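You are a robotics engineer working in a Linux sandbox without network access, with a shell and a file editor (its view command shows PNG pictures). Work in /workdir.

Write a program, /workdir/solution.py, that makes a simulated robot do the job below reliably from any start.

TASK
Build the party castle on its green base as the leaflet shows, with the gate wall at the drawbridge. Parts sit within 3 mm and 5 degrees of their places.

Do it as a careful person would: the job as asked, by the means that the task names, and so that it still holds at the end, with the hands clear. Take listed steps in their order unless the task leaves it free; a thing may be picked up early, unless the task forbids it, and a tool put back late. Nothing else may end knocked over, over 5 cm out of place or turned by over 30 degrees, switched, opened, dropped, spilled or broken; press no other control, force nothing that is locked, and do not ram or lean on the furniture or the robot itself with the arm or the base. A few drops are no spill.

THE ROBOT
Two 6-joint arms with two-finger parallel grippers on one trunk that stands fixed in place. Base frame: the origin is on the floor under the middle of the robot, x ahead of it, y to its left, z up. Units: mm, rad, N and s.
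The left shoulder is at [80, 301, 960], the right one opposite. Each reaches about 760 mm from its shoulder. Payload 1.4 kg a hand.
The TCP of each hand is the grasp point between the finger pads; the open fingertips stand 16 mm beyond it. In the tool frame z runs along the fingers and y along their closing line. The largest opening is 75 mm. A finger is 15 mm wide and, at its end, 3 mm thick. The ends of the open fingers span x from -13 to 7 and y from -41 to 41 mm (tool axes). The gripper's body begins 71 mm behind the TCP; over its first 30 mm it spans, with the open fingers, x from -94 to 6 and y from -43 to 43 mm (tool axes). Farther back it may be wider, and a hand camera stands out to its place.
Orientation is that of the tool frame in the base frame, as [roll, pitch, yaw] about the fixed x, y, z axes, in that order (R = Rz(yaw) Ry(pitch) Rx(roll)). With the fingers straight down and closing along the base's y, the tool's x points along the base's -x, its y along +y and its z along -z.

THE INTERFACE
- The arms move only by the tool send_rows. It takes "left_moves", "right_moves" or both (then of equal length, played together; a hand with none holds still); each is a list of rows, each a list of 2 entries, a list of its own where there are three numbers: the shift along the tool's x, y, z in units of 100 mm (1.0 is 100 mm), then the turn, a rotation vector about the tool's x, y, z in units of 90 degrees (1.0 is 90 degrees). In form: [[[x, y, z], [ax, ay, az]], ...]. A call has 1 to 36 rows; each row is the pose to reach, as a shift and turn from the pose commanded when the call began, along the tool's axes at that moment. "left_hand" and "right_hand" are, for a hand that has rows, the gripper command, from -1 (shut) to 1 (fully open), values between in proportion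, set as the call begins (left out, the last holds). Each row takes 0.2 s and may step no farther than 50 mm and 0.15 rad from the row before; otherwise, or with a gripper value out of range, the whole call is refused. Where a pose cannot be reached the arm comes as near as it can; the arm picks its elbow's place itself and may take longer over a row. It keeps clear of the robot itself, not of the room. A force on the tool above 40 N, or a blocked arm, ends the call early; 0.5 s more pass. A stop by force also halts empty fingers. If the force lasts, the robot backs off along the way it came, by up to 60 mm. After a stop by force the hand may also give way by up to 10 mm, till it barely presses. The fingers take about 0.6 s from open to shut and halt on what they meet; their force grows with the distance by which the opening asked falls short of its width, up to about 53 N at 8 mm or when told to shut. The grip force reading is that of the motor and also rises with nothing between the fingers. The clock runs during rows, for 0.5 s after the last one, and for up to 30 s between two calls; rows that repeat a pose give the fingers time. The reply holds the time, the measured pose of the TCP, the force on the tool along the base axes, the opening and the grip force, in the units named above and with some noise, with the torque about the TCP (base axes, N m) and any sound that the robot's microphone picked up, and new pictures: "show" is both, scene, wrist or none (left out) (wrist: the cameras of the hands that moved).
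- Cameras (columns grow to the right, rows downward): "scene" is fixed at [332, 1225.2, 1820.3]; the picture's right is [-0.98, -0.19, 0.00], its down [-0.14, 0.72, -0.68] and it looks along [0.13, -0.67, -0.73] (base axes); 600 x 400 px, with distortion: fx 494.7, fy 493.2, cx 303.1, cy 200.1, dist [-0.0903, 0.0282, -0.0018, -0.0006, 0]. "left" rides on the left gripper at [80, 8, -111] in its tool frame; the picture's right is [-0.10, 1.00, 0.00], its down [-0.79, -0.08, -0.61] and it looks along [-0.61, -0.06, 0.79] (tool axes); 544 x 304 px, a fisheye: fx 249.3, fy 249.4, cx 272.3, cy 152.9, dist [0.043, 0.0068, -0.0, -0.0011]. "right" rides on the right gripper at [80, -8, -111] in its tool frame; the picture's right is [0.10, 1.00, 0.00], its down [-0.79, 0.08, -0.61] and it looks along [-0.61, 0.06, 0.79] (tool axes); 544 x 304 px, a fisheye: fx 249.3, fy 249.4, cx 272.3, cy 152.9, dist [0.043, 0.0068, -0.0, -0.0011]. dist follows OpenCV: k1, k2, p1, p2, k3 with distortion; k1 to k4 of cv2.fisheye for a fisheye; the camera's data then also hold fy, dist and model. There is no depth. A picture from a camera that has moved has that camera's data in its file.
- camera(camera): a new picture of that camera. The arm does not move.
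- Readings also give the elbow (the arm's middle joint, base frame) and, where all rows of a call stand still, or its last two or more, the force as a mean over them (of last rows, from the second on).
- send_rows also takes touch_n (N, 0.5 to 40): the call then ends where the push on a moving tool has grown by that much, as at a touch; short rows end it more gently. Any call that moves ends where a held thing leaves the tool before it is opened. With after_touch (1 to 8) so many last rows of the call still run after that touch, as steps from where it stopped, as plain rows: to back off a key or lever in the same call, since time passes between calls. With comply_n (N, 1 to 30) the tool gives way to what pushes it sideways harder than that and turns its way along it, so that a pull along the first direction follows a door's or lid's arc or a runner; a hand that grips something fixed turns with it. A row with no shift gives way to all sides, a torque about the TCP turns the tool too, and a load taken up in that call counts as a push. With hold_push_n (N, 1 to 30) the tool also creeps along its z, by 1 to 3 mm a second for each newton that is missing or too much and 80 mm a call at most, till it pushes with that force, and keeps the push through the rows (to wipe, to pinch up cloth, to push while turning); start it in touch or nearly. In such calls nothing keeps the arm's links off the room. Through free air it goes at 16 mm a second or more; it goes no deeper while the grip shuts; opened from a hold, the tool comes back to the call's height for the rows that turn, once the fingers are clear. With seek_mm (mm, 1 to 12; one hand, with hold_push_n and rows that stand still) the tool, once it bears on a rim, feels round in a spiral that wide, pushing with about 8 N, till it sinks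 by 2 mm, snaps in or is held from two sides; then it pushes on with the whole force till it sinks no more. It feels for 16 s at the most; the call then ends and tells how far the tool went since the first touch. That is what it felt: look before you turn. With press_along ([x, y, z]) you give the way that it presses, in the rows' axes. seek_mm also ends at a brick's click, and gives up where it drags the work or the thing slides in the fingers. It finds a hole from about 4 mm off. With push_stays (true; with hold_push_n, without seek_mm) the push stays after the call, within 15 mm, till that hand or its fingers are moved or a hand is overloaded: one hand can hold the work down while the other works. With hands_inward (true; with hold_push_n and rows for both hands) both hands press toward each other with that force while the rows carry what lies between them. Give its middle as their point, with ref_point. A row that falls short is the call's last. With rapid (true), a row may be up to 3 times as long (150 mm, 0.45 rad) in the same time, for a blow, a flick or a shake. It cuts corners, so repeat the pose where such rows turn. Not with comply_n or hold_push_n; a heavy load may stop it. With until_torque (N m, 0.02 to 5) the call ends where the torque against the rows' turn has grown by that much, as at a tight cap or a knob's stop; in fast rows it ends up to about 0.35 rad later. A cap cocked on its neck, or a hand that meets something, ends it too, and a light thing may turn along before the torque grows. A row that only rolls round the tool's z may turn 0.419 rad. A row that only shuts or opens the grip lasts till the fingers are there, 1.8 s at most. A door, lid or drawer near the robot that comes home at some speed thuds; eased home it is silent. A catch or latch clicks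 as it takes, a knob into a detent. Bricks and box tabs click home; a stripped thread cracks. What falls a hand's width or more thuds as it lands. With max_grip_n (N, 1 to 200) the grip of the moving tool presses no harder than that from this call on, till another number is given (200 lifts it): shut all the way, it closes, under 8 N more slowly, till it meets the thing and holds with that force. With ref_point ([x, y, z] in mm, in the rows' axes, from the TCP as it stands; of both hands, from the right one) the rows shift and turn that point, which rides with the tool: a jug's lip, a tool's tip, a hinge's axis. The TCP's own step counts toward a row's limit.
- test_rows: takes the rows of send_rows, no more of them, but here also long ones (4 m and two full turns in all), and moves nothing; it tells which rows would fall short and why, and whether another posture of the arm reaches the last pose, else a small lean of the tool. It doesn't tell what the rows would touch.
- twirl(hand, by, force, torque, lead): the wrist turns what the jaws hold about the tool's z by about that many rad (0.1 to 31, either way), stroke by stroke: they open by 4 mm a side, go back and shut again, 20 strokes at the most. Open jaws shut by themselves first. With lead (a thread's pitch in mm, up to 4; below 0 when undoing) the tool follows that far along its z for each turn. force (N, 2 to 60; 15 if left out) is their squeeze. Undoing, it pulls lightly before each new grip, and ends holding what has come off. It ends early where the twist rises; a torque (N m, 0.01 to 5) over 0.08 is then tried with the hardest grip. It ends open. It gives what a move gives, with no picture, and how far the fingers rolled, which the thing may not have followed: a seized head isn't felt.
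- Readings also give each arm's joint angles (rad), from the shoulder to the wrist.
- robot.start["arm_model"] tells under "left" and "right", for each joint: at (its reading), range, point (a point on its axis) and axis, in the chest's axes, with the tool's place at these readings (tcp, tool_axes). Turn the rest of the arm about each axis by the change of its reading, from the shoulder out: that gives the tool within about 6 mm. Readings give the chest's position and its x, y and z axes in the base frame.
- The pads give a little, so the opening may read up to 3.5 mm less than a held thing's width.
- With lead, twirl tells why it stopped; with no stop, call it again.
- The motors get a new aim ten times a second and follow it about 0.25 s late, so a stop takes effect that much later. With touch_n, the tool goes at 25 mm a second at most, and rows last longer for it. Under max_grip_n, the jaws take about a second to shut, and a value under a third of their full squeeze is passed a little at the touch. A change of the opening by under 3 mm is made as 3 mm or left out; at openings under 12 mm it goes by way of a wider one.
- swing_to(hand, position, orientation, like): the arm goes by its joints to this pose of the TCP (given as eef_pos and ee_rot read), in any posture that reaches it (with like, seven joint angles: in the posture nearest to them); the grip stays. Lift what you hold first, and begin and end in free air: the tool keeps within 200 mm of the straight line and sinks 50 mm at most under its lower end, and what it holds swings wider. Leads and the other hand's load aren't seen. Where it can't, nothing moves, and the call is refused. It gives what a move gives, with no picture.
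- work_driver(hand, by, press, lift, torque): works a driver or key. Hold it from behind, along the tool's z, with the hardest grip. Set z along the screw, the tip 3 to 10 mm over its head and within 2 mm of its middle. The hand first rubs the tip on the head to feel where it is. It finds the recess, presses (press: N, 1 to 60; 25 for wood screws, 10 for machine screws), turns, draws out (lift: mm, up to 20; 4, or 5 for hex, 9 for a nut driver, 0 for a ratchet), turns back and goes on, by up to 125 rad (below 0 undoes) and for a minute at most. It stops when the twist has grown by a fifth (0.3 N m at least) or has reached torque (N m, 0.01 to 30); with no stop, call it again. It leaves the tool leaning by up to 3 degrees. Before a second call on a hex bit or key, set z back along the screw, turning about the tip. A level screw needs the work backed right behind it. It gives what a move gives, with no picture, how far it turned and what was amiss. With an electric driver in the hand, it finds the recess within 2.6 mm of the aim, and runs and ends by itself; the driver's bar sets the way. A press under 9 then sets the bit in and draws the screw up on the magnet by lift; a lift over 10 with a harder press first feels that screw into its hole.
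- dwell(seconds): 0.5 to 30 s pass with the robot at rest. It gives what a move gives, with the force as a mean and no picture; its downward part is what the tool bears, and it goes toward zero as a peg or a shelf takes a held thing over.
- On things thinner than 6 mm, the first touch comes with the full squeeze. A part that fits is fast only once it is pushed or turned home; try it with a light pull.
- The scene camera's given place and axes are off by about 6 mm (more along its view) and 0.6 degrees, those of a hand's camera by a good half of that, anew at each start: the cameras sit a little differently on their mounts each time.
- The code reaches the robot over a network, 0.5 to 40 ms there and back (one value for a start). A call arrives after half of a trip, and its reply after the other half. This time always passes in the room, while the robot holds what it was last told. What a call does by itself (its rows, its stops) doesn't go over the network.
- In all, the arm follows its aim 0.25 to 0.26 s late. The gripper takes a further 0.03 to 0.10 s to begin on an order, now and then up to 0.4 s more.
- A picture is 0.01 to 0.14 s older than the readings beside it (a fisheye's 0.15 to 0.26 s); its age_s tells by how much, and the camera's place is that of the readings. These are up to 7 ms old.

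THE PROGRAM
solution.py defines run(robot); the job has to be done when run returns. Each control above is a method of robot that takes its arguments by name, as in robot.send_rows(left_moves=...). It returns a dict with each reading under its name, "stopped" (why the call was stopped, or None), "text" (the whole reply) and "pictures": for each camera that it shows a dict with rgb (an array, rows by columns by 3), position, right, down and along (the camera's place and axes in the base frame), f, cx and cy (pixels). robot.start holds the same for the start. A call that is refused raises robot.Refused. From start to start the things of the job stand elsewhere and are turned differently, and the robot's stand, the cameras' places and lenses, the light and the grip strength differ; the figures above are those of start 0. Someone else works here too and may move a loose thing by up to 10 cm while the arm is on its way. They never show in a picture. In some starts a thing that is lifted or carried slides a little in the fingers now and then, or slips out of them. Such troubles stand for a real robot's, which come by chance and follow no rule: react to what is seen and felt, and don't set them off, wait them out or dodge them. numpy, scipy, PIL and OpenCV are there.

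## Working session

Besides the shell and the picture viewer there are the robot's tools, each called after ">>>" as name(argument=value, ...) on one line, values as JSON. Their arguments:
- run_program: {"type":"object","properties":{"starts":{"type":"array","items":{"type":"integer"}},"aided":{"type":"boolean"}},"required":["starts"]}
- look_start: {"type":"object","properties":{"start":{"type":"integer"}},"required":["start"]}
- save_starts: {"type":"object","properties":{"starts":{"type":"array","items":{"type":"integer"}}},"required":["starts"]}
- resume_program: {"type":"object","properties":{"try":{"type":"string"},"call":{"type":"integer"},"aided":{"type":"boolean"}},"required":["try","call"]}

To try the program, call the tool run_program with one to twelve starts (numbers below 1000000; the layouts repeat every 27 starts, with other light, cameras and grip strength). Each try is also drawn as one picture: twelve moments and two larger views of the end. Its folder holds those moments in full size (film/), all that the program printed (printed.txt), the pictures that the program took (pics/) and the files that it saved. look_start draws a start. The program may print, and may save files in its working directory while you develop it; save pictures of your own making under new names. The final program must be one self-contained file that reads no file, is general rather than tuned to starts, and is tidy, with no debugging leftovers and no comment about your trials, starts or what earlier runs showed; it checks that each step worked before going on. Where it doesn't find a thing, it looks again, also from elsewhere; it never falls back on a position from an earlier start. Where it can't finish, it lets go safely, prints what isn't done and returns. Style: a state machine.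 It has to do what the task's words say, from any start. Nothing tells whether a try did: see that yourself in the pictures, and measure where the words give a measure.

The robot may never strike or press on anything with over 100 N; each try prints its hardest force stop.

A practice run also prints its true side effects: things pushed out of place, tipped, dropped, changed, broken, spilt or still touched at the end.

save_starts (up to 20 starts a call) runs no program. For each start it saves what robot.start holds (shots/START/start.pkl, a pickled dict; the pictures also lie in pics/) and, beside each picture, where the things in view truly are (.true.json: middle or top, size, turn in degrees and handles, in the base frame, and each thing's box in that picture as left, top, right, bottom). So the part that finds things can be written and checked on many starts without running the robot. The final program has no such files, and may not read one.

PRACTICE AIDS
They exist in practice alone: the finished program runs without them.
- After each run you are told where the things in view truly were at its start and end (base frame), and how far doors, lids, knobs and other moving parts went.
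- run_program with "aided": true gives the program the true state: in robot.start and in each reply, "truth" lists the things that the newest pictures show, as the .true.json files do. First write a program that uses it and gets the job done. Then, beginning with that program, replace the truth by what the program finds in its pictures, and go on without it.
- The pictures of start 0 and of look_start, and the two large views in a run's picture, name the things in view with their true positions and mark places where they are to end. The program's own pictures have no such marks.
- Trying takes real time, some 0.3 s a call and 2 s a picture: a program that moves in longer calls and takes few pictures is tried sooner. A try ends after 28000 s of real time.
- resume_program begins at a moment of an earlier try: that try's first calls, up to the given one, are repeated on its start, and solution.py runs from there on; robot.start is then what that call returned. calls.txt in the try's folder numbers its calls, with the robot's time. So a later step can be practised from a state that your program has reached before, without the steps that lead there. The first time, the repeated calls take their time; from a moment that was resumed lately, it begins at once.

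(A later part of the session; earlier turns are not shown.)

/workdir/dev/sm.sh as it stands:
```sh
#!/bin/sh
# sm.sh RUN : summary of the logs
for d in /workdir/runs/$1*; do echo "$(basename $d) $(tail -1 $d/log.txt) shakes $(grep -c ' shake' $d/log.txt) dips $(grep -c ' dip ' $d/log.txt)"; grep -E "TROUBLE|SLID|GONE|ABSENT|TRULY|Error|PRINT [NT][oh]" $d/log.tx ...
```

>>> run_program(starts=[314,315,316,317,318,319,320,321,322,323,324,325], aided=true)

```text
start 314: the program ran to its end; ended at 1530 s after 966 calls; force stops 0; side effects: none; picture: runs/062_start314/film.png
truly, at the start (base frame, mm): castle base middle [502.0, 129.0, 739.0], turned -92.0 degrees; castle tower middle [585.0, 666.0, 752.0], turned -9.0 degrees; castle wall middle [558.0, -118.0, 770.0], turned -73.0 degrees; tower roof middle [421.0, 568.0, 766.0], turned 63.0 degrees; castle flag middle [432.0, 346.0, 769.0], turned -91.0 degrees; castle tower middle [600.0, 454.0, 794.0], turned -50.0 degrees; castle wall middle [439.0, -153.0, 770.0], turned -73.0 degrees; tower roof middle [416.0, -238.0, 766.0], turned -165.0 degrees; castle flag middle [494.0, 345.0, 769.0], turned -91.0 degrees; castle tower middle [726.0, 571.0, 785.0], turned -1.0 degrees; castle wall middle [617.0, -100.0, 770.0], turned -73.0 degrees; tower roof middle [607.0, -283.0, 766.0], turned 8.0 degrees; castle flag middle [556.0, 344.0, 769.0], turned -91.0 degrees; castle tower middle [658.0, 631.0, 785.0], turned 75.0 degrees; gate wall middle [498.0, -135.0, 778.0], turned -73.0 degrees; tower roof middle [389.0, 452.0, 766.0], turned 94.0 degrees
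truly, at the end (base frame, mm): castle base middle [502.0, 129.0, 739.0], turned -92.0 degrees; castle tower middle [579.0, 195.0, 795.0], turned -92.0 degrees; castle wall middle [576.0, 126.0, 779.0], turned -92.0 degrees; tower roof middle [579.0, 196.0, 867.0], turned -23.0 degrees; castle flag middle [572.0, 38.0, 904.0], turned -93.0 degrees; castle tower middle [574.0, 55.0, 795.0], turned -92.0 degrees; castle wall middle [509.0, 198.0, 779.0], turned -2.0 degrees; tower roof middle [439.0, 201.0, 867.0], turned 174.0 degrees; castle flag middle [438.0, 184.0, 904.0], turned -92.0 degrees; castle tower middle [434.0, 62.0, 795.0], turned -2.0 degrees; castle wall middle [503.0, 59.0, 779.0], turned 178.0 degrees; tower roof middle [573.0, 55.0, 867.0], turned 75.0 degrees; castle flag middle [578.0, 179.0, 904.0], turned -94.0 degrees; castle tower middle [439.0, 201.0, 795.0], turned 88.0 degrees; gate wall middle [436.0, 132.0, 787.0], turned -92.0 degrees; tower roof middle [434.0, 62.0, 867.0], turned 35.0 degrees
16 placed

start 315: the program ran to its end; ended at 1466 s after 949 calls; force stops 0; side effects: none; picture: runs/062_start315/film.png
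truly, at the start (base frame, mm): castle base middle [481.0, 93.0, 739.0], turned -2.0 degrees; castle tower middle [742.0, 303.0, 785.0], turned -3.0 degrees; castle wall middle [569.0, -184.0, 770.0], turned -88.0 degrees; tower roof middle [639.0, 356.0, 766.0], turned -109.0 degrees; castle flag middle [426.0, 271.0, 769.0], turned -92.0 degrees; castle tower middle [527.0, 371.0, 794.0], turned -96.0 degrees; castle wall middle [445.0, -189.0, 770.0], turned -88.0 degrees; tower roof middle [374.0, -102.0, 762.0], turned 91.0 degrees; castle flag middle [488.0, 270.0, 769.0], turned -92.0 degrees; castle tower middle [651.0, 583.0, 752.0], turned 169.0 degrees; castle wall middle [631.0, -181.0, 770.0], turned -88.0 degrees; tower roof middle [520.0, -432.0, 757.0], turned -31.0 degrees; castle flag middle [550.0, 268.0, 769.0], turned -92.0 degrees; castle tower middle [724.0, 443.0, 785.0], turned -72.0 degrees; gate wall middle [507.0, -186.0, 778.0], turned -88.0 degrees; tower roof middle [475.0, 448.0, 766.0], turned 132.0 degrees
truly, at the end (base frame, mm): castle base middle [481.0, 93.0, 739.0], turned -2.0 degrees; castle tower middle [548.0, 25.0, 795.0], turned -2.0 degrees; castle wall middle [411.0, 101.0, 779.0], turned -93.0 degrees; tower roof middle [547.0, 25.0, 867.0], turned -95.0 degrees; castle flag middle [570.0, 164.0, 904.0], turned -2.0 degrees; castle tower middle [408.0, 31.0, 795.0], turned -92.0 degrees; castle wall middle [482.0, 167.0, 779.0], turned -2.0 degrees; tower roof middle [553.0, 164.0, 867.0], turned 103.0 degrees; castle flag middle [424.0, 29.0, 904.0], turned -4.0 degrees; castle tower middle [413.0, 170.0, 795.0], turned 88.0 degrees; castle wall middle [550.0, 95.0, 779.0], turned -93.0 degrees; tower roof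 middle [407.0, 31.0, 867.0], turned 11.0 degrees; castle flag middle [430.0, 168.0, 904.0], turned -4.0 degrees; castle tower middle [553.0, 164.0, 795.0], turned -93.0 degrees; gate wall middle [477.0, 28.0, 787.0], turned 178.0 degrees; tower roof middle [413.0, 170.0, 867.0], turned 157.0 degrees
16 placed

start 316: the program ran to its end; ended at 1433 s after 882 calls; force stops 0; side effects: none; picture: runs/062_start316/film.png
truly, at the start (base frame, mm): castle base middle [452.0, 17.0, 739.0], turned 82.0 degrees; castle tower middle [484.0, 552.0, 785.0], turned -136.0 degrees; castle wall middle [501.0, -212.0, 770.0], turned -87.0 degrees; tower roof middle [646.0, 542.0, 757.0], turned 89.0 degrees; castle flag middle [387.0, 263.0, 769.0], turned -90.0 degrees; castle tower middle [462.0, 357.0, 794.0], turned -149.0 degrees; castle wall middle [377.0, -218.0, 770.0], turned -87.0 degrees; tower roof middle [336.0, -328.0, 766.0], turned 29.0 degrees; castle flag middle [449.0, 263.0, 769.0], turned -90.0 degrees; castle tower middle [397.0, 562.0, 785.0], turned 140.0 degrees; castle wall middle [563.0, -209.0, 770.0], turned -87.0 degrees; tower roof middle [524.0, -414.0, 763.0], turned 131.0 degrees; castle flag middle [511.0, 263.0, 769.0], turned -90.0 degrees; castle tower middle [612.0, 372.0, 794.0], turned 78.0 degrees; gate wall middle [439.0, -215.0, 778.0], turned -87.0 degrees; tower roof middle [325.0, 202.0, 757.0], turned 102.0 degrees
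truly, at the end (base frame, mm): castle base middle [452.0, 17.0, 739.0], turned 82.0 degrees; castle tower middle [367.0, -41.0, 795.0], turned 82.0 degrees; castle wall middle [377.0, 28.0, 779.0], turned -98.0 degrees; tower roof middle [526.0, 76.0, 867.0], turned 4.0 degrees; castle flag middle [509.0, -45.0, 904.0], turned 81.0 degrees; castle tower middle [387.0, 97.0, 795.0], turned 82.0 degrees; castle wall middle [435.0, -52.0, 779.0], turned 172.0 degrees; tower roof middle [387.0, 97.0, 867.0], turned 102.0 degrees; castle flag middle [389.0, 114.0, 904.0], turned 80.0 degrees; castle tower middle [526.0, 77.0, 795.0], turned 172.0 degrees; castle wall middle [456.0, 87.0, 779.0], turned 172.0 degrees; tower roof middle [506.0, -62.0, 867.0], turned -178.0 degrees; castle flag middle [528.0, 93.0, 904.0], turned 82.0 degrees; castle tower middle [506.0, -62.0, 795.0], turned 81.0 degrees; gate wall middle [516.0, 8.0, 787.0], turned -98.0 degrees; tower roof middle [367.0, -41.0, 867.0], turned 18.0 degrees
16 placed

start 317: the program ran to its end; ended at 1478 s after 914 calls; force stops 0; side effects: none; picture: runs/062_start317/film.png
truly, at the start (base frame, mm): castle base middle [400.0, 50.0, 739.0], turned -90.0 degrees; castle tower middle [579.0, 561.0, 752.0], turned 141.0 degrees; castle wall middle [411.0, -205.0, 770.0], turned -90.0 degrees; tower roof middle [422.0, 539.0, 757.0], turned 171.0 degrees; castle flag middle [287.0, 263.0, 769.0], turned -90.0 degrees; castle tower middle [356.0, 357.0, 794.0], turned -108.0 degrees; castle wall middle [287.0, -205.0, 770.0], turned -90.0 degrees; tower roof middle [262.0, -318.0, 766.0], turned 6.0 degrees; castle flag middle [349.0, 263.0, 769.0], turned -90.0 degrees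; castle tower middle [194.0, 559.0, 752.0], turned -136.0 degrees; castle wall middle [473.0, -205.0, 770.0], turned -90.0 degrees; tower roof middle [429.0, -417.0, 762.0], turned -152.0 degrees; castle flag middle [411.0, 263.0, 769.0], turned -90.0 degrees; castle tower middle [505.0, 432.0, 794.0], turned -118.0 degrees; gate wall middle [349.0, -205.0, 778.0], turned -90.0 degrees; tower roof middle [219.0, 225.0, 762.0], turned -22.0 degrees
truly, at the end (base frame, mm): castle base middle [400.0, 50.0, 739.0], turned -90.0 degrees; castle tower middle [475.0, 120.0, 795.0], turned 0.0 degrees; castle wall middle [475.0, 49.0, 779.0], turned -90.0 degrees; tower roof middle [334.0, -20.0, 867.0], turned 46.0 degrees; castle flag middle [334.0, 103.0, 904.0], turned -91.0 degrees; castle tower middle [335.0, 120.0, 795.0], turned 90.0 degrees; castle wall middle [404.0, 120.0, 779.0], turned 0.0 degrees; tower roof middle [475.0, -21.0, 867.0], turned 80.0 degrees; castle flag middle [334.0, -37.0, 904.0], turned -90.0 degrees; castle tower middle [335.0, -20.0, 795.0], turned 0.0 degrees; castle wall middle [404.0, -20.0, 779.0], turned 179.0 degrees; tower roof middle [334.0, 120.0, 867.0], turned 34.0 degrees; castle flag middle [475.0, 103.0, 905.0], turned -88.0 degrees; castle tower middle [475.0, -20.0, 795.0], turned -179.0 degrees; gate wall middle [334.0, 50.0, 787.0], turned -90.0 degrees; tower roof middle [474.0, 119.0, 867.0], turned 50.0 degrees
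16 placed

start 318: the program ran to its end; ended at 1526 s after 973 calls; force stops 3, the hardest at 40 N; side effects: none; picture: runs/062_start318/film.png
truly, at the start (base frame, mm): castle base middle [450.0, 100.0, 739.0], turned -90.0 degrees; castle tower middle [404.0, 633.0, 752.0], turned 0.0 degrees; castle wall middle [461.0, -155.0, 770.0], turned -90.0 degrees; tower roof middle [297.0, 604.0, 757.0], turned -94.0 degrees; castle flag middle [337.0, 313.0, 769.0], turned -90.0 degrees; castle tower middle [353.0, 443.0, 794.0], turned 10.0 degrees; castle wall middle [337.0, -155.0, 770.0], turned -90.0 degrees; tower roof middle [342.0, -266.0, 766.0], turned 118.0 degrees; castle flag middle [399.0, 313.0, 769.0], turned -90.0 degrees; castle tower middle [565.0, 451.0, 794.0], turned 64.0 degrees; castle wall middle [523.0, -155.0, 770.0], turned -90.0 degrees; tower roof middle [595.0, -356.0, 761.0], turned 0.0 degrees; castle flag middle [461.0, 313.0, 769.0], turned -90.0 degrees; castle tower middle [592.0, 609.0, 785.0], turned -57.0 degrees; gate wall middle [399.0, -155.0, 778.0], turned -90.0 degrees; tower roof middle [289.0, 218.0, 757.0], turned 106.0 degrees
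truly, at the end (base frame, mm): castle base middle [450.0, 100.0, 739.0], turned -90.0 degrees; castle tower middle [385.0, 30.0, 795.0], turned -91.0 degrees; castle wall middle [525.0, 100.0, 779.0], turned -90.0 degrees; tower roof middle [525.0, 169.0, 867.0], turned 179.0 degrees; castle flag middle [384.0, 154.0, 904.0], turned -91.0 degrees; castle tower middle [385.0, 170.0, 795.0], turned -89.0 degrees; castle wall middle [454.0, 170.0, 779.0], turned 0.0 degrees; tower roof middle [524.0, 30.0, 867.0], turned 59.0 degrees; castle flag middle [385.0, 13.0, 904.0], turned -90.0 degrees; castle tower middle [525.0, 30.0, 795.0], turned 0.0 degrees; castle wall middle [455.0, 30.0, 779.0], turned 180.0 degrees; tower roof middle [384.0, 171.0, 867.0], turned 92.0 degrees; castle flag middle [525.0, 152.0, 904.0], turned -92.0 degrees; castle tower middle [525.0, 170.0, 795.0], turned 179.0 degrees; gate wall middle [385.0, 100.0, 787.0], turned -90.0 degrees; tower roof middle [384.0, 30.0, 867.0], turned 126.0 degrees
16 placed

start 319: the program ran to its end; ended at 1397 s after 883 calls; force stops 0; side effects: none; picture: runs/062_start319/film.png
truly, at the start (base frame, mm): castle base middle [500.0, 100.0, 739.0], turned -90.0 degrees; castle tower middle [533.0, 607.0, 785.0], turned 137.0 degrees; castle wall middle [507.0, -141.0, 770.0], turned -87.0 degrees; tower roof middle [439.0, 630.0, 757.0], turned -82.0 degrees; castle flag middle [387.0, 313.0, 769.0], turned -90.0 degrees; castle tower middle [485.0, 415.0, 794.0], turned -94.0 degrees; castle wall middle [383.0, -148.0, 770.0], turned -87.0 degrees; tower roof middle [360.0, -281.0, 766.0], turned 177.0 degrees; castle flag middle [449.0, 313.0, 769.0], turned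 -90.0 degrees; castle tower middle [667.0, 524.0, 785.0], turned 79.0 degrees; castle wall middle [569.0, -137.0, 770.0], turned -87.0 degrees; tower roof middle [612.0, -374.0, 757.0], turned 166.0 degrees; castle flag middle [511.0, 313.0, 769.0], turned -90.0 degrees; castle tower middle [662.0, 428.0, 785.0], turned 139.0 degrees; gate wall middle [445.0, -144.0, 778.0], turned -87.0 degrees; tower roof middle [337.0, 222.0, 757.0], turned 69.0 degrees
truly, at the end (base frame, mm): castle base middle [500.0, 100.0, 739.0], turned -90.0 degrees; castle tower middle [575.0, 30.0, 795.0], turned 90.0 degrees; castle wall middle [575.0, 101.0, 779.0], turned -90.0 degrees; tower roof middle [574.0, 170.0, 867.0], turned -122.0 degrees; castle flag middle [434.0, 153.0, 904.0], turned -91.0 degrees; castle tower middle [575.0, 170.0, 795.0], turned -179.0 degrees; castle wall middle [504.0, 170.0, 779.0], turned 0.0 degrees; tower roof middle [434.0, 170.0, 867.0], turned -76.0 degrees; castle flag middle [434.0, 13.0, 904.0], turned -89.0 degrees; castle tower middle [435.0, 170.0, 795.0], turned 90.0 degrees; castle wall middle [504.0, 30.0, 779.0], turned 180.0 degrees; tower roof middle [574.0, 30.0, 867.0], turned -147.0 degrees; castle flag middle [573.0, 153.0, 904.0], turned -93.0 degrees; castle tower middle [435.0, 30.0, 795.0], turned 180.0 degrees; gate wall middle [435.0, 100.0, 787.0], turned -90.0 degrees; tower roof middle [434.0, 30.0, 867.0], turned 99.0 degrees
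16 placed

start 320: the program ran to its end; ended at 1326 s after 808 calls; force stops 0; side effects: none; picture: runs/062_start320/film.png
truly, at the start (base frame, mm): castle base middle [427.0, 34.0, 739.0], turned -67.0 degrees; castle tower middle [414.0, 454.0, 794.0], turned -34.0 degrees; castle wall middle [461.0, -205.0, 770.0], turned -90.0 degrees; tower roof middle [482.0, 598.0, 757.0], turned 142.0 degrees; castle flag middle [337.0, 263.0, 769.0], turned -90.0 degrees; castle tower middle [471.0, 342.0, 794.0], turned -30.0 degrees; castle wall middle [337.0, -205.0, 770.0], turned -90.0 degrees; tower roof middle [347.0, -325.0, 766.0], turned -52.0 degrees; castle flag middle [399.0, 263.0, 769.0], turned -90.0 degrees; castle tower middle [566.0, 384.0, 794.0], turned 52.0 degrees; castle wall middle [523.0, -205.0, 770.0], turned -90.0 degrees; tower roof middle [632.0, -382.0, 757.0], turned 60.0 degrees; castle flag middle [461.0, 263.0, 769.0], turned -90.0 degrees; castle tower middle [370.0, 590.0, 785.0], turned -4.0 degrees; gate wall middle [399.0, -205.0, 778.0], turned -90.0 degrees; tower roof middle [348.0, 335.0, 766.0], turned -118.0 degrees
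truly, at the end (base frame, mm): castle base middle [427.0, 34.0, 739.0], turned -67.0 degrees; castle tower middle [395.0, -56.0, 795.0], turned -157.0 degrees; castle wall middle [459.0, -28.0, 779.0], turned -157.0 degrees; tower roof middle [394.0, -56.0, 867.0], turned -47.0 degrees; castle flag middle [346.0, 58.0, 904.0], turned -65.0 degrees; castle tower middle [339.0, 73.0, 795.0], turned -157.0 degrees; castle wall middle [496.0, 63.0, 779.0], turned -67.0 degrees; tower roof middle [339.0, 73.0, 867.0], turned -25.0 degrees; castle flag middle [401.0, -71.0, 904.0], turned -67.0 degrees; castle tower middle [468.0, 128.0, 795.0], turned -67.0 degrees; castle wall middle [403.0, 100.0, 779.0], turned -157.0 degrees; tower roof middle [524.0, -1.0, 867.0], turned 116.0 degrees; castle flag middle [475.0, 113.0, 904.0], turned -66.0 degrees; castle tower middle [523.0, -1.0, 795.0], turned -67.0 degrees; gate wall middle [367.0, 8.0, 787.0], turned -67.0 degrees; tower roof middle [468.0, 128.0, 867.0], turned 130.0 degrees
16 placed

start 321: the program ran to its end; ended at 1337 s after 842 calls; force stops 0; side effects: none; picture: runs/062_start321/film.png
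truly, at the start (base frame, mm): castle base middle [419.0, 110.0, 739.0], turned -10.0 degrees; castle tower middle [442.0, 526.0, 794.0], turned 47.0 degrees; castle wall middle [461.0, -155.0, 770.0], turned -90.0 degrees; tower roof middle [394.0, 615.0, 757.0], turned -38.0 degrees; castle flag middle [337.0, 313.0, 769.0], turned -90.0 degrees; castle tower middle [430.0, 387.0, 794.0], turned -139.0 degrees; castle wall middle [337.0, -155.0, 770.0], turned -90.0 degrees; tower roof middle [370.0, -290.0, 766.0], turned -90.0 degrees; castle flag middle [399.0, 313.0, 769.0], turned -90.0 degrees; castle tower middle [527.0, 538.0, 794.0], turned 43.0 degrees; castle wall middle [523.0, -155.0, 770.0], turned -90.0 degrees; tower roof middle [451.0, -378.0, 757.0], turned -34.0 degrees; castle flag middle [461.0, 313.0, 769.0], turned -90.0 degrees; castle tower middle [657.0, 355.0, 785.0], turned 173.0 degrees; gate wall middle [399.0, -155.0, 778.0], turned -90.0 degrees; tower roof middle [272.0, 441.0, 763.0], turned -144.0 degrees
truly, at the end (base frame, mm): castle base middle [419.0, 110.0, 739.0], turned -10.0 degrees; castle tower middle [339.0, 57.0, 795.0], turned -10.0 degrees; castle wall middle [350.0, 126.0, 779.0], turned -100.0 degrees; tower roof middle [361.0, 195.0, 867.0], turned -172.0 degrees; castle flag middle [517.0, 168.0, 904.0], turned -9.0 degrees; castle tower middle [477.0, 33.0, 795.0], turned 171.0 degrees; castle wall middle [430.0, 183.0, 779.0], turned -10.0 degrees; tower roof middle [338.0, 58.0, 867.0], turned -10.0 degrees; castle flag middle [355.0, 55.0, 904.0], turned -8.0 degrees; castle tower middle [500.0, 171.0, 795.0], turned -10.0 degrees; castle wall middle [489.0, 102.0, 779.0], turned -100.0 degrees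; tower roof middle [500.0, 171.0, 867.0], turned -28.0 degrees; castle flag middle [493.0, 30.0, 904.0], turned -11.0 degrees; castle tower middle [362.0, 195.0, 795.0], turned 170.0 degrees; gate wall middle [407.0, 45.0, 787.0], turned 170.0 degrees; tower roof middle [477.0, 33.0, 867.0], turned -117.0 degrees
16 placed

start 322: the program ran to its end; ended at 1875 s after 1178 calls; force stops 0; side effects: none; picture: runs/062_start322/film.png
truly, at the start (base frame, mm): castle base middle [505.0, 53.0, 739.0], turned -104.0 degrees; castle tower middle [483.0, 582.0, 785.0], turned -138.0 degrees; castle wall middle [548.0, -190.0, 770.0], turned -90.0 degrees; tower roof middle [367.0, 460.0, 762.0], turned -102.0 degrees; castle flag middle [437.0, 263.0, 769.0], turned -90.0 degrees; castle tower middle [535.0, 365.0, 794.0], turned -94.0 degrees; castle wall middle [424.0, -189.0, 770.0], turned -90.0 degrees; tower roof middle [433.0, -320.0, 766.0], turned -70.0 degrees; castle flag middle [499.0, 263.0, 769.0], turned -90.0 degrees; castle tower middle [716.0, 561.0, 752.0], turned 149.0 degrees; castle wall middle [610.0, -191.0, 770.0], turned -90.0 degrees; tower roof middle [596.0, -410.0, 757.0], turned -106.0 degrees; castle flag middle [561.0, 263.0, 769.0], turned -90.0 degrees; castle tower middle [659.0, 361.0, 794.0], turned -6.0 degrees; gate wall middle [486.0, -190.0, 778.0], turned -90.0 degrees; tower roof middle [449.0, 444.0, 766.0], turned -2.0 degrees
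truly, at the end (base frame, mm): castle base middle [505.0, 53.0, 739.0], turned -104.0 degrees; castle tower middle [594.0, 103.0, 795.0], turned 167.0 degrees; castle wall middle [492.0, -17.0, 779.0], turned 166.0 degrees; tower roof middle [595.0, 104.0, 867.0], turned -135.0 degrees; castle flag middle [557.0, -50.0, 904.0], turned -103.0 degrees; castle tower middle [458.0, 137.0, 795.0], turned 166.0 degrees; castle wall middle [525.0, 120.0, 779.0], turned -14.0 degrees; tower roof middle [458.0, 137.0, 867.0], turned 32.0 degrees; castle flag middle [453.0, 121.0, 905.0], turned -103.0 degrees; castle tower middle [425.0, 0.0, 795.0], turned 76.0 degrees; castle wall middle [578.0, 36.0, 779.0], turned -104.0 degrees; tower roof middle [561.0, -33.0, 867.0], turned 33.0 degrees; castle flag middle [420.0, -16.0, 904.0], turned -105.0 degrees; castle tower middle [561.0, -33.0, 795.0], turned -13.0 degrees; gate wall middle [442.0, 68.0, 787.0], turned -103.0 degrees; tower roof middle [425.0, 1.0, 867.0], turned -101.0 degrees
16 placed

start 323: the program ran to its end; ended at 1481 s after 943 calls; force stops 0; side effects: none; picture: runs/062_start323/film.png
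truly, at the start (base frame, mm): castle base middle [400.0, 100.0, 739.0], turned -90.0 degrees; castle tower middle [351.0, 648.0, 785.0], turned 94.0 degrees; castle wall middle [411.0, -155.0, 770.0], turned -90.0 degrees; tower roof middle [285.0, 500.0, 766.0], turned -90.0 degrees; castle flag middle [287.0, 313.0, 769.0], turned -90.0 degrees; castle tower middle [393.0, 475.0, 794.0], turned 87.0 degrees; castle wall middle [287.0, -155.0, 770.0], turned -90.0 degrees; tower roof middle [229.0, -143.0, 764.0], turned 174.0 degrees; castle flag middle [349.0, 313.0, 769.0], turned -90.0 degrees; castle tower middle [507.0, 609.0, 785.0], turned 83.0 degrees; castle wall middle [473.0, -155.0, 770.0], turned -90.0 degrees; tower roof middle [259.0, -360.0, 763.0], turned -68.0 degrees; castle flag middle [411.0, 313.0, 769.0], turned -90.0 degrees; castle tower middle [570.0, 414.0, 779.0], turned -168.0 degrees; gate wall middle [349.0, -155.0, 778.0], turned -90.0 degrees; tower roof middle [219.0, 409.0, 762.0], turned -173.0 degrees
truly, at the end (base frame, mm): castle base middle [400.0, 100.0, 739.0], turned -90.0 degrees; castle tower middle [335.0, 30.0, 795.0], turned -90.0 degrees; castle wall middle [475.0, 101.0, 779.0], turned -90.0 degrees; tower roof middle [334.0, 30.0, 867.0], turned 139.0 degrees; castle flag middle [335.0, 153.0, 904.0], turned -87.0 degrees; castle tower middle [335.0, 170.0, 795.0], turned 0.0 degrees; castle wall middle [405.0, 170.0, 779.0], turned 0.0 degrees; tower roof middle [334.0, 170.0, 867.0], turned -128.0 degrees; castle tower middle [475.0, 170.0, 795.0], turned 0.0 degrees; castle wall middle [405.0, 30.0, 779.0], turned 180.0 degrees; tower roof middle [474.0, 30.0, 867.0], turned 29.0 degrees; castle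 flag middle [475.0, 154.0, 904.0], turned -89.0 degrees; castle tower middle [475.0, 30.0, 795.0], turned 180.0 degrees; gate wall middle [335.0, 100.0, 787.0], turned -90.0 degrees; tower roof middle [475.0, 171.0, 867.0], turned -82.0 degrees; castle flag middle [474.0, 13.0, 904.0], turned -90.0 degrees
16 placed

start 324: the program ran to its end; ended at 1391 s after 888 calls; force stops 0; side effects: none; picture: runs/062_start324/film.png
truly, at the start (base frame, mm): castle base middle [500.0, 100.0, 739.0], turned -90.0 degrees; castle tower middle [474.0, 573.0, 785.0], turned 91.0 degrees; castle wall middle [511.0, -155.0, 770.0], turned -90.0 degrees; tower roof middle [436.0, 648.0, 757.0], turned 170.0 degrees; castle flag middle [387.0, 313.0, 769.0], turned -90.0 degrees; castle tower middle [490.0, 486.0, 794.0], turned 140.0 degrees; castle wall middle [387.0, -155.0, 770.0], turned -90.0 degrees; tower roof middle [402.0, -300.0, 766.0], turned -147.0 degrees; castle flag middle [449.0, 313.0, 769.0], turned -90.0 degrees; castle tower middle [513.0, 633.0, 752.0], turned 13.0 degrees; castle wall middle [573.0, -155.0, 770.0], turned -90.0 degrees; tower roof middle [680.0, -348.0, 757.0], turned -140.0 degrees; castle flag middle [511.0, 313.0, 769.0], turned -90.0 degrees; castle tower middle [604.0, 404.0, 794.0], turned -18.0 degrees; gate wall middle [449.0, -155.0, 778.0], turned -90.0 degrees; tower roof middle [327.0, 205.0, 757.0], turned -148.0 degrees
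truly, at the end (base frame, mm): castle base middle [500.0, 100.0, 739.0], turned -90.0 degrees; castle tower middle [435.0, 30.0, 795.0], turned 0.0 degrees; castle wall middle [575.0, 101.0, 779.0], turned -91.0 degrees; tower roof middle [434.0, 31.0, 867.0], turned 84.0 degrees; castle flag middle [434.0, 14.0, 904.0], turned -92.0 degrees; castle tower middle [575.0, 30.0, 795.0], turned 90.0 degrees; castle wall middle [505.0, 170.0, 779.0], turned 0.0 degrees; tower roof middle [574.0, 30.0, 867.0], turned -157.0 degrees; castle flag middle [434.0, 154.0, 904.0], turned -90.0 degrees; castle tower middle [576.0, 170.0, 795.0], turned -180.0 degrees; castle wall middle [504.0, 30.0, 779.0], turned -180.0 degrees; tower roof middle [435.0, 171.0, 867.0], turned -59.0 degrees; castle flag middle [576.0, 153.0, 904.0], turned -90.0 degrees; castle tower middle [435.0, 170.0, 795.0], turned -90.0 degrees; gate wall middle [435.0, 100.0, 787.0], turned -90.0 degrees; tower roof middle [575.0, 170.0, 867.0], turned -51.0 degrees
16 placed

start 325: the program ran to its end; ended at 1619 s after 1003 calls; force stops 0; side effects: none; picture: runs/062_start325/film.png
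truly, at the start (base frame, mm): castle base middle [514.0, 89.0, 739.0], turned -110.0 degrees; castle tower middle [444.0, 639.0, 785.0], turned 105.0 degrees; castle wall middle [567.0, -152.0, 770.0], turned -89.0 degrees; tower roof middle [460.0, 527.0, 766.0], turned 61.0 degrees; castle flag middle [437.0, 313.0, 769.0], turned -90.0 degrees; castle tower middle [535.0, 415.0, 794.0], turned -94.0 degrees; castle wall middle [443.0, -155.0, 770.0], turned -89.0 degrees; tower roof middle [400.0, -289.0, 766.0], turned -7.0 degrees; castle flag middle [499.0, 313.0, 769.0], turned -90.0 degrees; castle tower middle [608.0, 603.0, 785.0], turned 53.0 degrees; castle wall middle [629.0, -151.0, 770.0], turned -89.0 degrees; tower roof middle [369.0, -176.0, 757.0], turned -2.0 degrees; castle flag middle [561.0, 313.0, 769.0], turned -90.0 degrees; castle tower middle [707.0, 479.0, 785.0], turned 78.0 degrees; gate wall middle [505.0, -154.0, 778.0], turned -89.0 degrees; tower roof middle [370.0, 339.0, 762.0], turned 121.0 degrees
truly, at the end (base frame, mm): castle base middle [514.0, 89.0, 739.0], turned -110.0 degrees; castle tower middle [477.0, 177.0, 795.0], turned -20.0 degrees; castle wall middle [584.0, 63.0, 779.0], turned -110.0 degrees; tower roof middle [608.0, 128.0, 867.0], turned -1.0 degrees; castle flag middle [555.0, -19.0, 904.0], turned -110.0 degrees; castle tower middle [608.0, 128.0, 795.0], turned -110.0 degrees; castle wall middle [542.0, 153.0, 779.0], turned -20.0 degrees; tower roof middle [560.0, -3.0, 867.0], turned -104.0 degrees; castle flag middle [423.0, 30.0, 904.0], turned -109.0 degrees; castle tower middle [560.0, -2.0, 795.0], turned -20.0 degrees; castle wall middle [494.0, 22.0, 779.0], turned 160.0 degrees; tower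 roof middle [476.0, 177.0, 867.0], turned 0.0 degrees; castle flag middle [470.0, 162.0, 904.0], turned -111.0 degrees; castle tower middle [428.0, 46.0, 795.0], turned 70.0 degrees; gate wall middle [452.0, 111.0, 787.0], turned -110.0 degrees; tower roof middle [428.0, 46.0, 867.0], turned 23.0 degrees
16 placed
```

```bash
cd /workdir && dev/sm.sh 061 130 5 && dev/sm.sh 062 130 7
```

```text
061_start295 1082   1694 END placed 16 troubles 2 cpu 149 shakes 70 dips 24
 119 248 SLID [-6.3 2.2 -3.8 0.1 0.6 -0.8] 209:212 43.9 true [-2 -2 3] L2 Y0
 456 712 SLID [ 4.8 -1.4 -2.6 -0.9 -3. -0.2] 22:22/126:134 5.2 true [-1 -4 -1] L2 Y-0
 502 774 SLID [ 2.1 5.6 -13.4 9.9 -1.7 1.2] 26:26/99:116 5.5 true [-2 -1 0] L12 Y-1
 502 774 TROUBLE the back wall doesn't go in 
 738 1114 TROUBLE stopped in row 5 (right hand): the held thing left the tool; the commanded pose is now the measured one 
061_start313  924   1510 END placed 16 troubles 0 cpu 173 shakes 62 dips 17
 771 1229 SLID [-1.4 -5.2 0.7 -3.7 0.4 -0.1] 2:30/52:63 4.0 true [ 5 -3 1] L4 Y2
062_start314  966   1530 END placed 16 troubles 0 cpu 142 shakes 47 dips 17
 351 583 TRULY MOVED tower roof [ 407. -241. 765.]
 422 676 TRULY MOVED castle wall [576. 126. 779.]
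 448 726 TRULY MOVED tower roof [ 599. -286. 766.]
 764 1180 SLID [-0. -4.8 -1.8 1.4 -0.9 -0.8] 42:49/86:95 4.2 true [ 1 -6 -1] L1 Y0
062_start315  949   1466 END placed 16 troubles 0 cpu 147 shakes 67 dips 17
 890 1346 SLID [ 4.9 -0.6 -3.1 -0.4 0.2 -0.1] 34:43/77:85 3.9 true [-3 1 1] L2 Y-2
062_start316  882   1433 END placed 16 troubles 0 cpu 148 shakes 46 dips 16
062_start317  914   1478 END placed 16 troubles 1 cpu 158 shakes 55 dips 16
 286 499 TROUBLE left hand out of reach, approached as far as the arm can: row 1 (row 1: the arm can't take that pose from this po
 291 509 GONE [('tower', [283, 434, 761], 'true [33 10 0] L90 Y-1')]
062_start318  973   1526 END placed 16 troubles 4 cpu 145 shakes 52 dips 18
 260 444 SLID [-3.5 -0.6 6.3 -0. -0.2 -0.4] 192:198 43.8 true [-6 2 2] L90 Y1
 267 462 SLID [ 5.9 -0.2 0.9 -0. -4.4 -0.2] 125:195/200:210 43.6 true [-5 2 -1] L3 Y-0
 635 985 TROUBLE stopped in row 1 (left hand): the force on the tool passed its limit at 40 N (the readings are from after the sto
 646 999 TROUBLE stopped in row 5 (left hand): the force on the tool passed its limit at 40 N (the readings are from after the sto
 665 1025 TROUBLE the blue roof is not held as it should be 
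 701 1094 TROUBLE stopped in row 5 (left hand): the force on the tool passed its limit at 40 N (the readings are from after the st
062_start319  883   1397 END placed 16 troubles 0 cpu 139 shakes 41 dips 17
 405 658 TRULY MOVED castle wall [575. 101. 779.]
 719 1105 SLID [ 1.6 -4.6 -2. 4.4 0.8 -0.3] 32:52/71:78 3.9 true [-6 -4 0] L5 Y-6
062_start320  808   1326 END placed 16 troubles 0 cpu 154 shakes 41 dips 16
 550 911 TRULY MOVED tower roof [ 429. -316. 766.]
062_start321  842   1337 END placed 16 troubles 0 cpu 148 shakes 51 dips 16
 751 1168 SLID [ 5.2 -1. -2.4 0.5 -0.2 -0.4] 33:45/82:93 4.1 true [ -25 -130 -51] L4 Y2
 790 1227 SLID [ 4.9 -1. -1.5 0.2 1. 0.3] 39:50/85:96 4.1 true [0 6 0] L1 Y-1
062_start322 1178   1875 END placed 16 troubles 0 cpu 169 shakes 60 dips 18
 282 479 SLID [ 1.3 0.8 -29.3 0.9 2.6 -0.2] 148:175 43.5 true [ 0 -2 0] L90 Y24
 466 737 TRULY MOVED castle wall [578. 36. 779.]
 604 940 TRULY MOVED tower roof [480. 367. 766.]
1178 1875 PRINT Not done: back left flag
062_start323  943   1481 END placed 16 troubles 1 cpu 167 shakes 62 dips 25
 121 261 SLID [ 6. -0.3 -0.4 -0.2 -4.1 -0. ] 134:186/260:276 43.7 true [-8 6 0] L3 Y0
 196 345 SLID [-4.3 0.1 2.6 -0.3 1.8 0.8] 105:197/247:278 43.7 true [-7 7 -5] L2 Y-0
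 227 377 TROUBLE the back right tower doesn't go in 
 566 891 SLID [ -0.4 0.7 -10.9 -0.9 -0. -0.5] 40:45/107:124 5.4 true [-8 4 -1] L1 Y1
062_start324  888   1391 END placed 16 troubles 0 cpu 155 shakes 51 dips 17
 406 665 GONE [('wall', [500, -154, 770], 'true [11 0 -1] L0 Y-0')]
 732 1144 SLID [-0. 4.8 1.6 6.3 -0.7 -0.7] 53:55/79:83 3.9 true [12 1 -1] L6 Y-1
062_start325 1003   1619 END placed 16 troubles 1 cpu 146 shakes 50 dips 16
 618 963 TROUBLE the back right roof doesn't go in 
```

```bash
cd /workdir && grep -nE "look |twist|REACH_FLAG" runs/062_start322/log.txt | sed 's/  */ /g' | cut -d: -f2- | cut -c1-150 | head -90
```

```text
 912 1398 look front left flag 2 twist 1.0 lean 2.4 share 0.97 93:93/49:54 true [-2 -2 1] L3 Y1 [ 0.1 -0.5 0.9] [-0. 0.2 1. ]
 918 1412 look front right flag 2 twist -2.6 lean 3.8 share 0.93 101:106/85:94 true [-1 -2 0] L4 Y0 [ 0.3 -0.4 0.8] [0.2 0.5 0.8]
 918 1412 REACH_FLAG
 923 1426 flag twist -3.2 lean 4.1 102:109 tool-miss [-4.6 13.9 54. 0.3 0.1 0.2] touch nan true [-2 -1 1] L4 Y1
 925 1428 flag twist -2.6 lean 4.0 104:109 tool-miss [ 1.7 0.6 2.1 -0.4 -0.2 0.5] touch 31.6 true [-2 -2 0] L4 Y0
 929 1435 flag twist -2.5 lean 4.2 98:105 tool-miss [ 2.1 0.1 0.8 -0.4 -0.2 0.4] touch 31.7 true [-2 -1 1] L4 Y0
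 933 1442 flag twist -1.2 lean 2.9 95:102 tool-miss [ 1.3 0.2 -0.4 -0.2 -0.1 0.4] touch 28.4 true [-2 -2 0] L4 Y-0
 941 1460 look front right flag 2 twist -1.9 lean 3.1 share 0.92 91:93/93:106 true [-2 -1 0] L4 Y1 [ 0. -0.5 0.9] [0.6 0.5 0.7]
 945 1468 look back right flag 2 twist 2.9 lean 2.9 share 0.75 0:95/0:97 true [-2 -1 1] L4 Y-2 [ 0.2 -0.5 0.8] [0.9 0.4 0.2]
 945 1468 REACH_FLAG
 948 1474 flag twist -0.5 lean 2.3 0:61 tool-miss [-14.1 -20. 48.2 -0.1 0.3 0.6] touch nan true [-2 -2 0] L4 Y1
 950 1477 flag twist -0.2 lean 3.6 75:84 tool-miss [-1.1 -1.4 1.8 0.1 0.3 -0.3] touch 24.6 true [-2 -2 0] L4 Y1
 954 1485 flag twist -1.3 lean 3.1 80:83 tool-miss [-0.6 -0.4 1.9 0.1 0.1 -0.2] touch 22.5 true [-3 -3 0] L4 Y1
 958 1492 flag twist -0.7 lean 3.5 75:82 tool-miss [-0.8 0.1 1.5 0.1 0.1 -0.2] touch 23.7 true [-2 -3 0] L4 Y-1
 962 1500 flag twist -4.5 lean 3.3 76:84 tool-miss [-0.8 0.6 0.8 0.1 0.2 -0.1] touch 18.4 true [-2 -3 0] L4 Y0
 968 1510 look back right flag 2 twist -3.5 lean 3.1 share 0.74 66:106/92:107 true [-1 -2 0] L4 Y-1 [ 0.4 -0.5 0.8] [0.5 0.4 0.8]
 968 1510 REACH_FLAG
 971 1516 flag twist -3.2 lean 3.2 1:84 tool-miss [ -2.6 -30.7 43.4 -0.9 -0. -0.2] touch nan true [-2 -2 0] L4 Y-1
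 973 1519 flag twist -3.2 lean 3.3 0:60 tool-miss [-1. 2.2 3. -0.1 0.1 0. ] touch 21.4 true [-2 -2 0] L4 Y-1
 977 1527 flag twist -1.9 lean 3.5 90:104 tool-miss [-0.7 2.1 1.3 -0.2 0.2 -0. ] touch 21.2 true [-2 -3 0] L4 Y-1
 981 1535 flag twist 1.7 lean 3.5 99:104 tool-miss [-0.4 1.7 0.7 -0.2 0.3 -0. ] touch 16.6 true [-2 -3 -1] L4 Y-1
 987 1545 look back right flag 2 twist 0.7 lean 3.0 share 0.79 0:107/1:97 true [-1 -2 0] L4 Y0 [ 0.5 -0.5 0.7] [0.9 0.4 0.3]
 993 1559 look back left flag 2 twist 42.6 lean 3.4 share 0.87 82:95/95:109 true [ -47 -140 0] L4 Y-42 [ 0. -0.5 0.9] [-0.4 0.2 0.9]
 993 1559 REACH_FLAG
 998 1570 flag twist 38.2 lean 3.1 82:92 tool-miss [-19.7 -21.2 46.5 -0.5 0.3 -0.2] touch nan true [ -47 -141 0] L4 Y-38
1000 1572 flag twist 34.5 lean 3.6 87:90 tool-miss [-0.4 -1.5 2.4 -0.2 0.7 -0.1] touch 56.8 true [ -46 -140 0] L4 Y-34
1004 1578 flag twist 33.7 lean 4.2 90:102 tool-miss [-0.1 -1.4 3. -0.1 0.4 -0.1] touch 57.2 true [ -46 -139 0] L4 Y-33
1012 1598 look back left flag 2 twist 45.0 lean 3.2 share 0.92 91:96/74:84 true [ -49 -141 1] L4 Y-44 [-0.1 -0.4 0.9] [-0.8 0.4 0.5]
1012 1598 REACH_FLAG
1017 1611 flag twist 46.7 lean 4.0 43:45 tool-miss [-28.3 -20.6 40.8 -0.4 0.6 0.5] touch nan true [ -48 -140 1] L4 Y-46
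1019 1614 flag twist 40.5 lean 4.4 87:89 tool-miss [-0.8 -1.9 1.2 0.1 0.4 -0.2] touch 58.6 true [ -48 -140 0] L4 Y-40
1023 1620 flag twist 18.2 lean 8.2 73:88 tool-miss [-0.2 -0.8 3.7 0.4 -0.1 -0.1] touch 35.5 true [ -39 -136 3] L4 Y-17
1027 1626 flag twist 4.9 lean 7.5 50:76 tool-miss [-0.3 0.1 3.8 0.4 -0.1 -0.1] touch 26.1 true [ -35 -137 3] L4 Y-4
1031 1634 flag twist 31.4 lean 6.6 79:87 tool-miss [-0.2 0.5 4. 0.4 -0.2 -0. ] touch 52.3 true [ -43 -138 3] L4 Y-31
1039 1653 look back left flag 2 twist 49.6 lean 3.9 share 0.91 88:95/88:99 true [ -50 -141 0] L4 Y-49 [-0.3 -0.5 0.8] [-0.8 0.5 0.2]
1039 1653 REACH_FLAG
1042 1660 flag twist 54.7 lean 4.1 63:68 tool-miss [-27.1 -15. 44.5 -0.6 1.1 -1.5] touch nan true [ -50 -143 1] L4 Y-54
1044 1662 flag twist 54.4 lean 4.0 87:90 tool-miss [-0.7 0.5 2.7 0.3 -0.4 0.5] touch nan true [ -51 -143 0] L4 Y-54
1048 1667 flag twist 30.3 lean 3.9 43:44 tool-miss [-0.8 0.8 2.3 0.3 -0.5 0.4] touch 58.2 true [ -44 -140 1] L4 Y-30
1052 1673 flag twist -0.8 lean 4.5 98:103 tool-miss [-0.5 0.9 1.8 0.2 -0.4 0.4] touch 38.4 true [-139 31 2] L3 Y1
1058 1682 look back left flag 2 twist 51.0 lean 4.4 share 0.95 86:95/95:95 true [ -51 -143 0] L4 Y-50 [-0.3 -0.5 0.8] [-0.2 -0.4 0.9]
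1058 1682 REACH_FLAG
1061 1689 flag twist 56.9 lean 3.8 66:68 tool-miss [-25.8 -14.4 44.9 -1.3 0.8 -1. ] touch nan true [ -51 -144 1] L4 Y-57
1063 1691 flag twist 55.3 lean 4.0 87:90 tool-miss [-2.4 -1.3 -0.9 0.3 0.2 0.3] touch nan true [ -52 -144 1] L4 Y-55
1067 1696 flag twist 24.7 lean 4.9 62:66 tool-miss [-1.4 -1.6 -0.4 0.2 -0.2 0.2] touch 55.0 true [ -42 -139 2] L4 Y-24
1071 1702 flag twist -1.1 lean 5.0 91:102 tool-miss [-1.7 -1.6 -0.8 0.2 -0.2 0.3] touch 41.4 true [-139 31 2] L3 Y2
1077 1712 look back left flag 2 twist 50.5 lean 3.7 share 0.95 58:60/75:80 true [ -50 -143 1] L4 Y-50 [-0.3 -0.4 0.8] [-0.3 -0.2 0.9]
1077 1712 REACH_FLAG
1080 1719 flag twist 53.9 lean 3.5 62:67 tool-miss [-27.9 -16. 43.5 -1.1 1. -0.9] touch nan true [ -50 -143 1] L4 Y-54
1082 1721 flag twist 54.3 lean 3.9 84:90 tool-miss [-2.5 -0.2 1. 0.5 -0.3 0.5] touch nan true [ -51 -143 0] L4 Y-54
1086 1726 flag twist 28.7 lean 4.0 43:45 tool-miss [-1.7 -0.7 1.4 0.5 -0.4 0.4] touch 59.2 true [ -43 -139 1] L4 Y-28
1090 1732 flag twist -0.5 lean 4.3 87:90 tool-miss [-1.2 -0.7 1.4 0.5 -0.3 0.3] touch 39.2 true [-139 32 2] L3 Y1
1096 1742 look back left flag 2 twist 49.8 lean 4.0 share 0.95 90:94/87:93 true [ -50 -142 1] L4 Y-50 [-0. -0.9 0.5] [ 0.1 -0.4 0.9]
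1096 1742 REACH_FLAG
1099 1748 flag twist 56.7 lean 3.6 65:68 tool-miss [-26.2 -14.2 47.7 -1.1 0.1 -0.6] touch nan true [ -51 -143 1] L4 Y-57
1101 1751 flag twist 55.7 lean 4.2 88:90 tool-miss [-1.1 -0.5 -0.1 0.6 -0. 0.4] touch nan true [ -52 -144 1] L4 Y-55
1105 1755 flag twist 33.7 lean 4.3 59:66 tool-miss [-1. -0.4 -0.1 0.7 -0. 0.3] touch 58.1 true [ -45 -140 2] L4 Y-33
1109 1761 flag twist 9.7 lean 4.0 64:67 tool-miss [-1. -0.2 -0.6 0.5 -0. 0.3] touch 49.8 true [ -39 -139 1] L4 Y-9
1113 1766 flag twist -2.2 lean 4.9 101:102 tool-miss [-0.7 -0.2 -0.6 0.6 0.1 0.1] touch 36.7 true [-139 32 2] L3 Y3
1119 1776 look back left flag 2 twist 50.5 lean 4.6 share 0.94 89:95/88:93 true [ -50 -142 0] L4 Y-50 [-0.3 -0.5 0.8] [-0.1 -0.3 0.9]
1119 1776 REACH_FLAG
1122 1783 flag twist 57.9 lean 3.9 65:68 tool-miss [-26.6 -14.7 46.1 -1.5 0.7 -0.7] touch nan true [ -51 -144 1] L4 Y-58
1124 1785 flag twist 54.9 lean 4.3 87:90 tool-miss [-0.1 -0.5 0.2 0.1 -0.1 0.5] touch nan true [ -51 -144 1] L4 Y-54
1128 1790 flag twist 22.8 lean 5.3 62:66 tool-miss [ 0. -0.1 0. 0.2 -0.2 0.4] touch 54.5 true [ -41 -139 2] L4 Y-22
1132 1796 flag twist -1.0 lean 4.8 89:102 tool-miss [ 0.6 -0.3 -0. 0. -0.6 0.6] touch 34.4 true [-139 31 2] L3 Y2
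1138 1805 look back left flag 2 twist 50.4 lean 3.6 share 0.96 92:94/89:95 true [ -50 -143 0] L4 Y-50 [-0.1 -0.7 0.7] [-0.1 -0.4 0.9]
1138 1805 REACH_FLAG
1141 1811 flag twist 56.3 lean 3.7 65:67 tool-miss [-25.6 -14. 45. -1.4 0.6 -0.7] touch nan true [ -51 -145 1] L4 Y-56
1143 1813 flag twist 55.0 lean 4.2 87:90 tool-miss [ 0.3 0.1 2.4 0.1 -0.2 0.8] touch nan true [ -52 -144 1] L4 Y-55
1147 1818 flag twist 20.4 lean 5.3 63:67 tool-miss [ 0.6 -0.2 2.2 0.2 -0.4 0.7] touch 55.6 true [ -40 -139 2] L4 Y-20
1151 1824 flag twist 1.3 lean 4.3 89:90 tool-miss [-0.4 -0.4 1.4 0.1 -0.5 0.9] touch 39.3 true [-140 31 2] L3 Y-0
1157 1839 look back left flag 2 twist 50.6 lean 4.0 share 0.89 78:94/53:53 true [ -50 -142 0] L4 Y-50 [-0.1 -0.7 0.7] [-0.2 -0.2 1. ]
1157 1839 REACH_FLAG
1160 1848 flag twist 55.5 lean 4.0 65:67 tool-miss [-26.3 -13.8 47.3 -0.5 0.7 -1.3] touch nan true [ -51 -143 1] L4 Y-55
1162 1850 flag twist 54.9 lean 4.1 88:90 tool-miss [ 0.5 0.6 2.6 0.6 -0.3 1. ] touch nan true [ -51 -143 1] L4 Y-55
1166 1855 flag twist 29.8 lean 4.1 44:44 tool-miss [ 1.6 0.1 2.1 0.4 -0.7 0.8] touch 56.4 true [ -44 -140 1] L4 Y-29
1170 1860 flag twist 0.4 lean 4.3 89:103 tool-miss [ 1.3 0.2 1.7 0.5 -0.6 0.8] touch 37.5 true [-140 31 2] L3 Y0
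1176 1870 look back left flag 2 twist 50.6 lean 3.9 share 0.94 85:94/53:53 true [ -50 -142 0] L4 Y-50 [-0.1 -0.7 0.7] [-0.1 -0.2 1. ]
```

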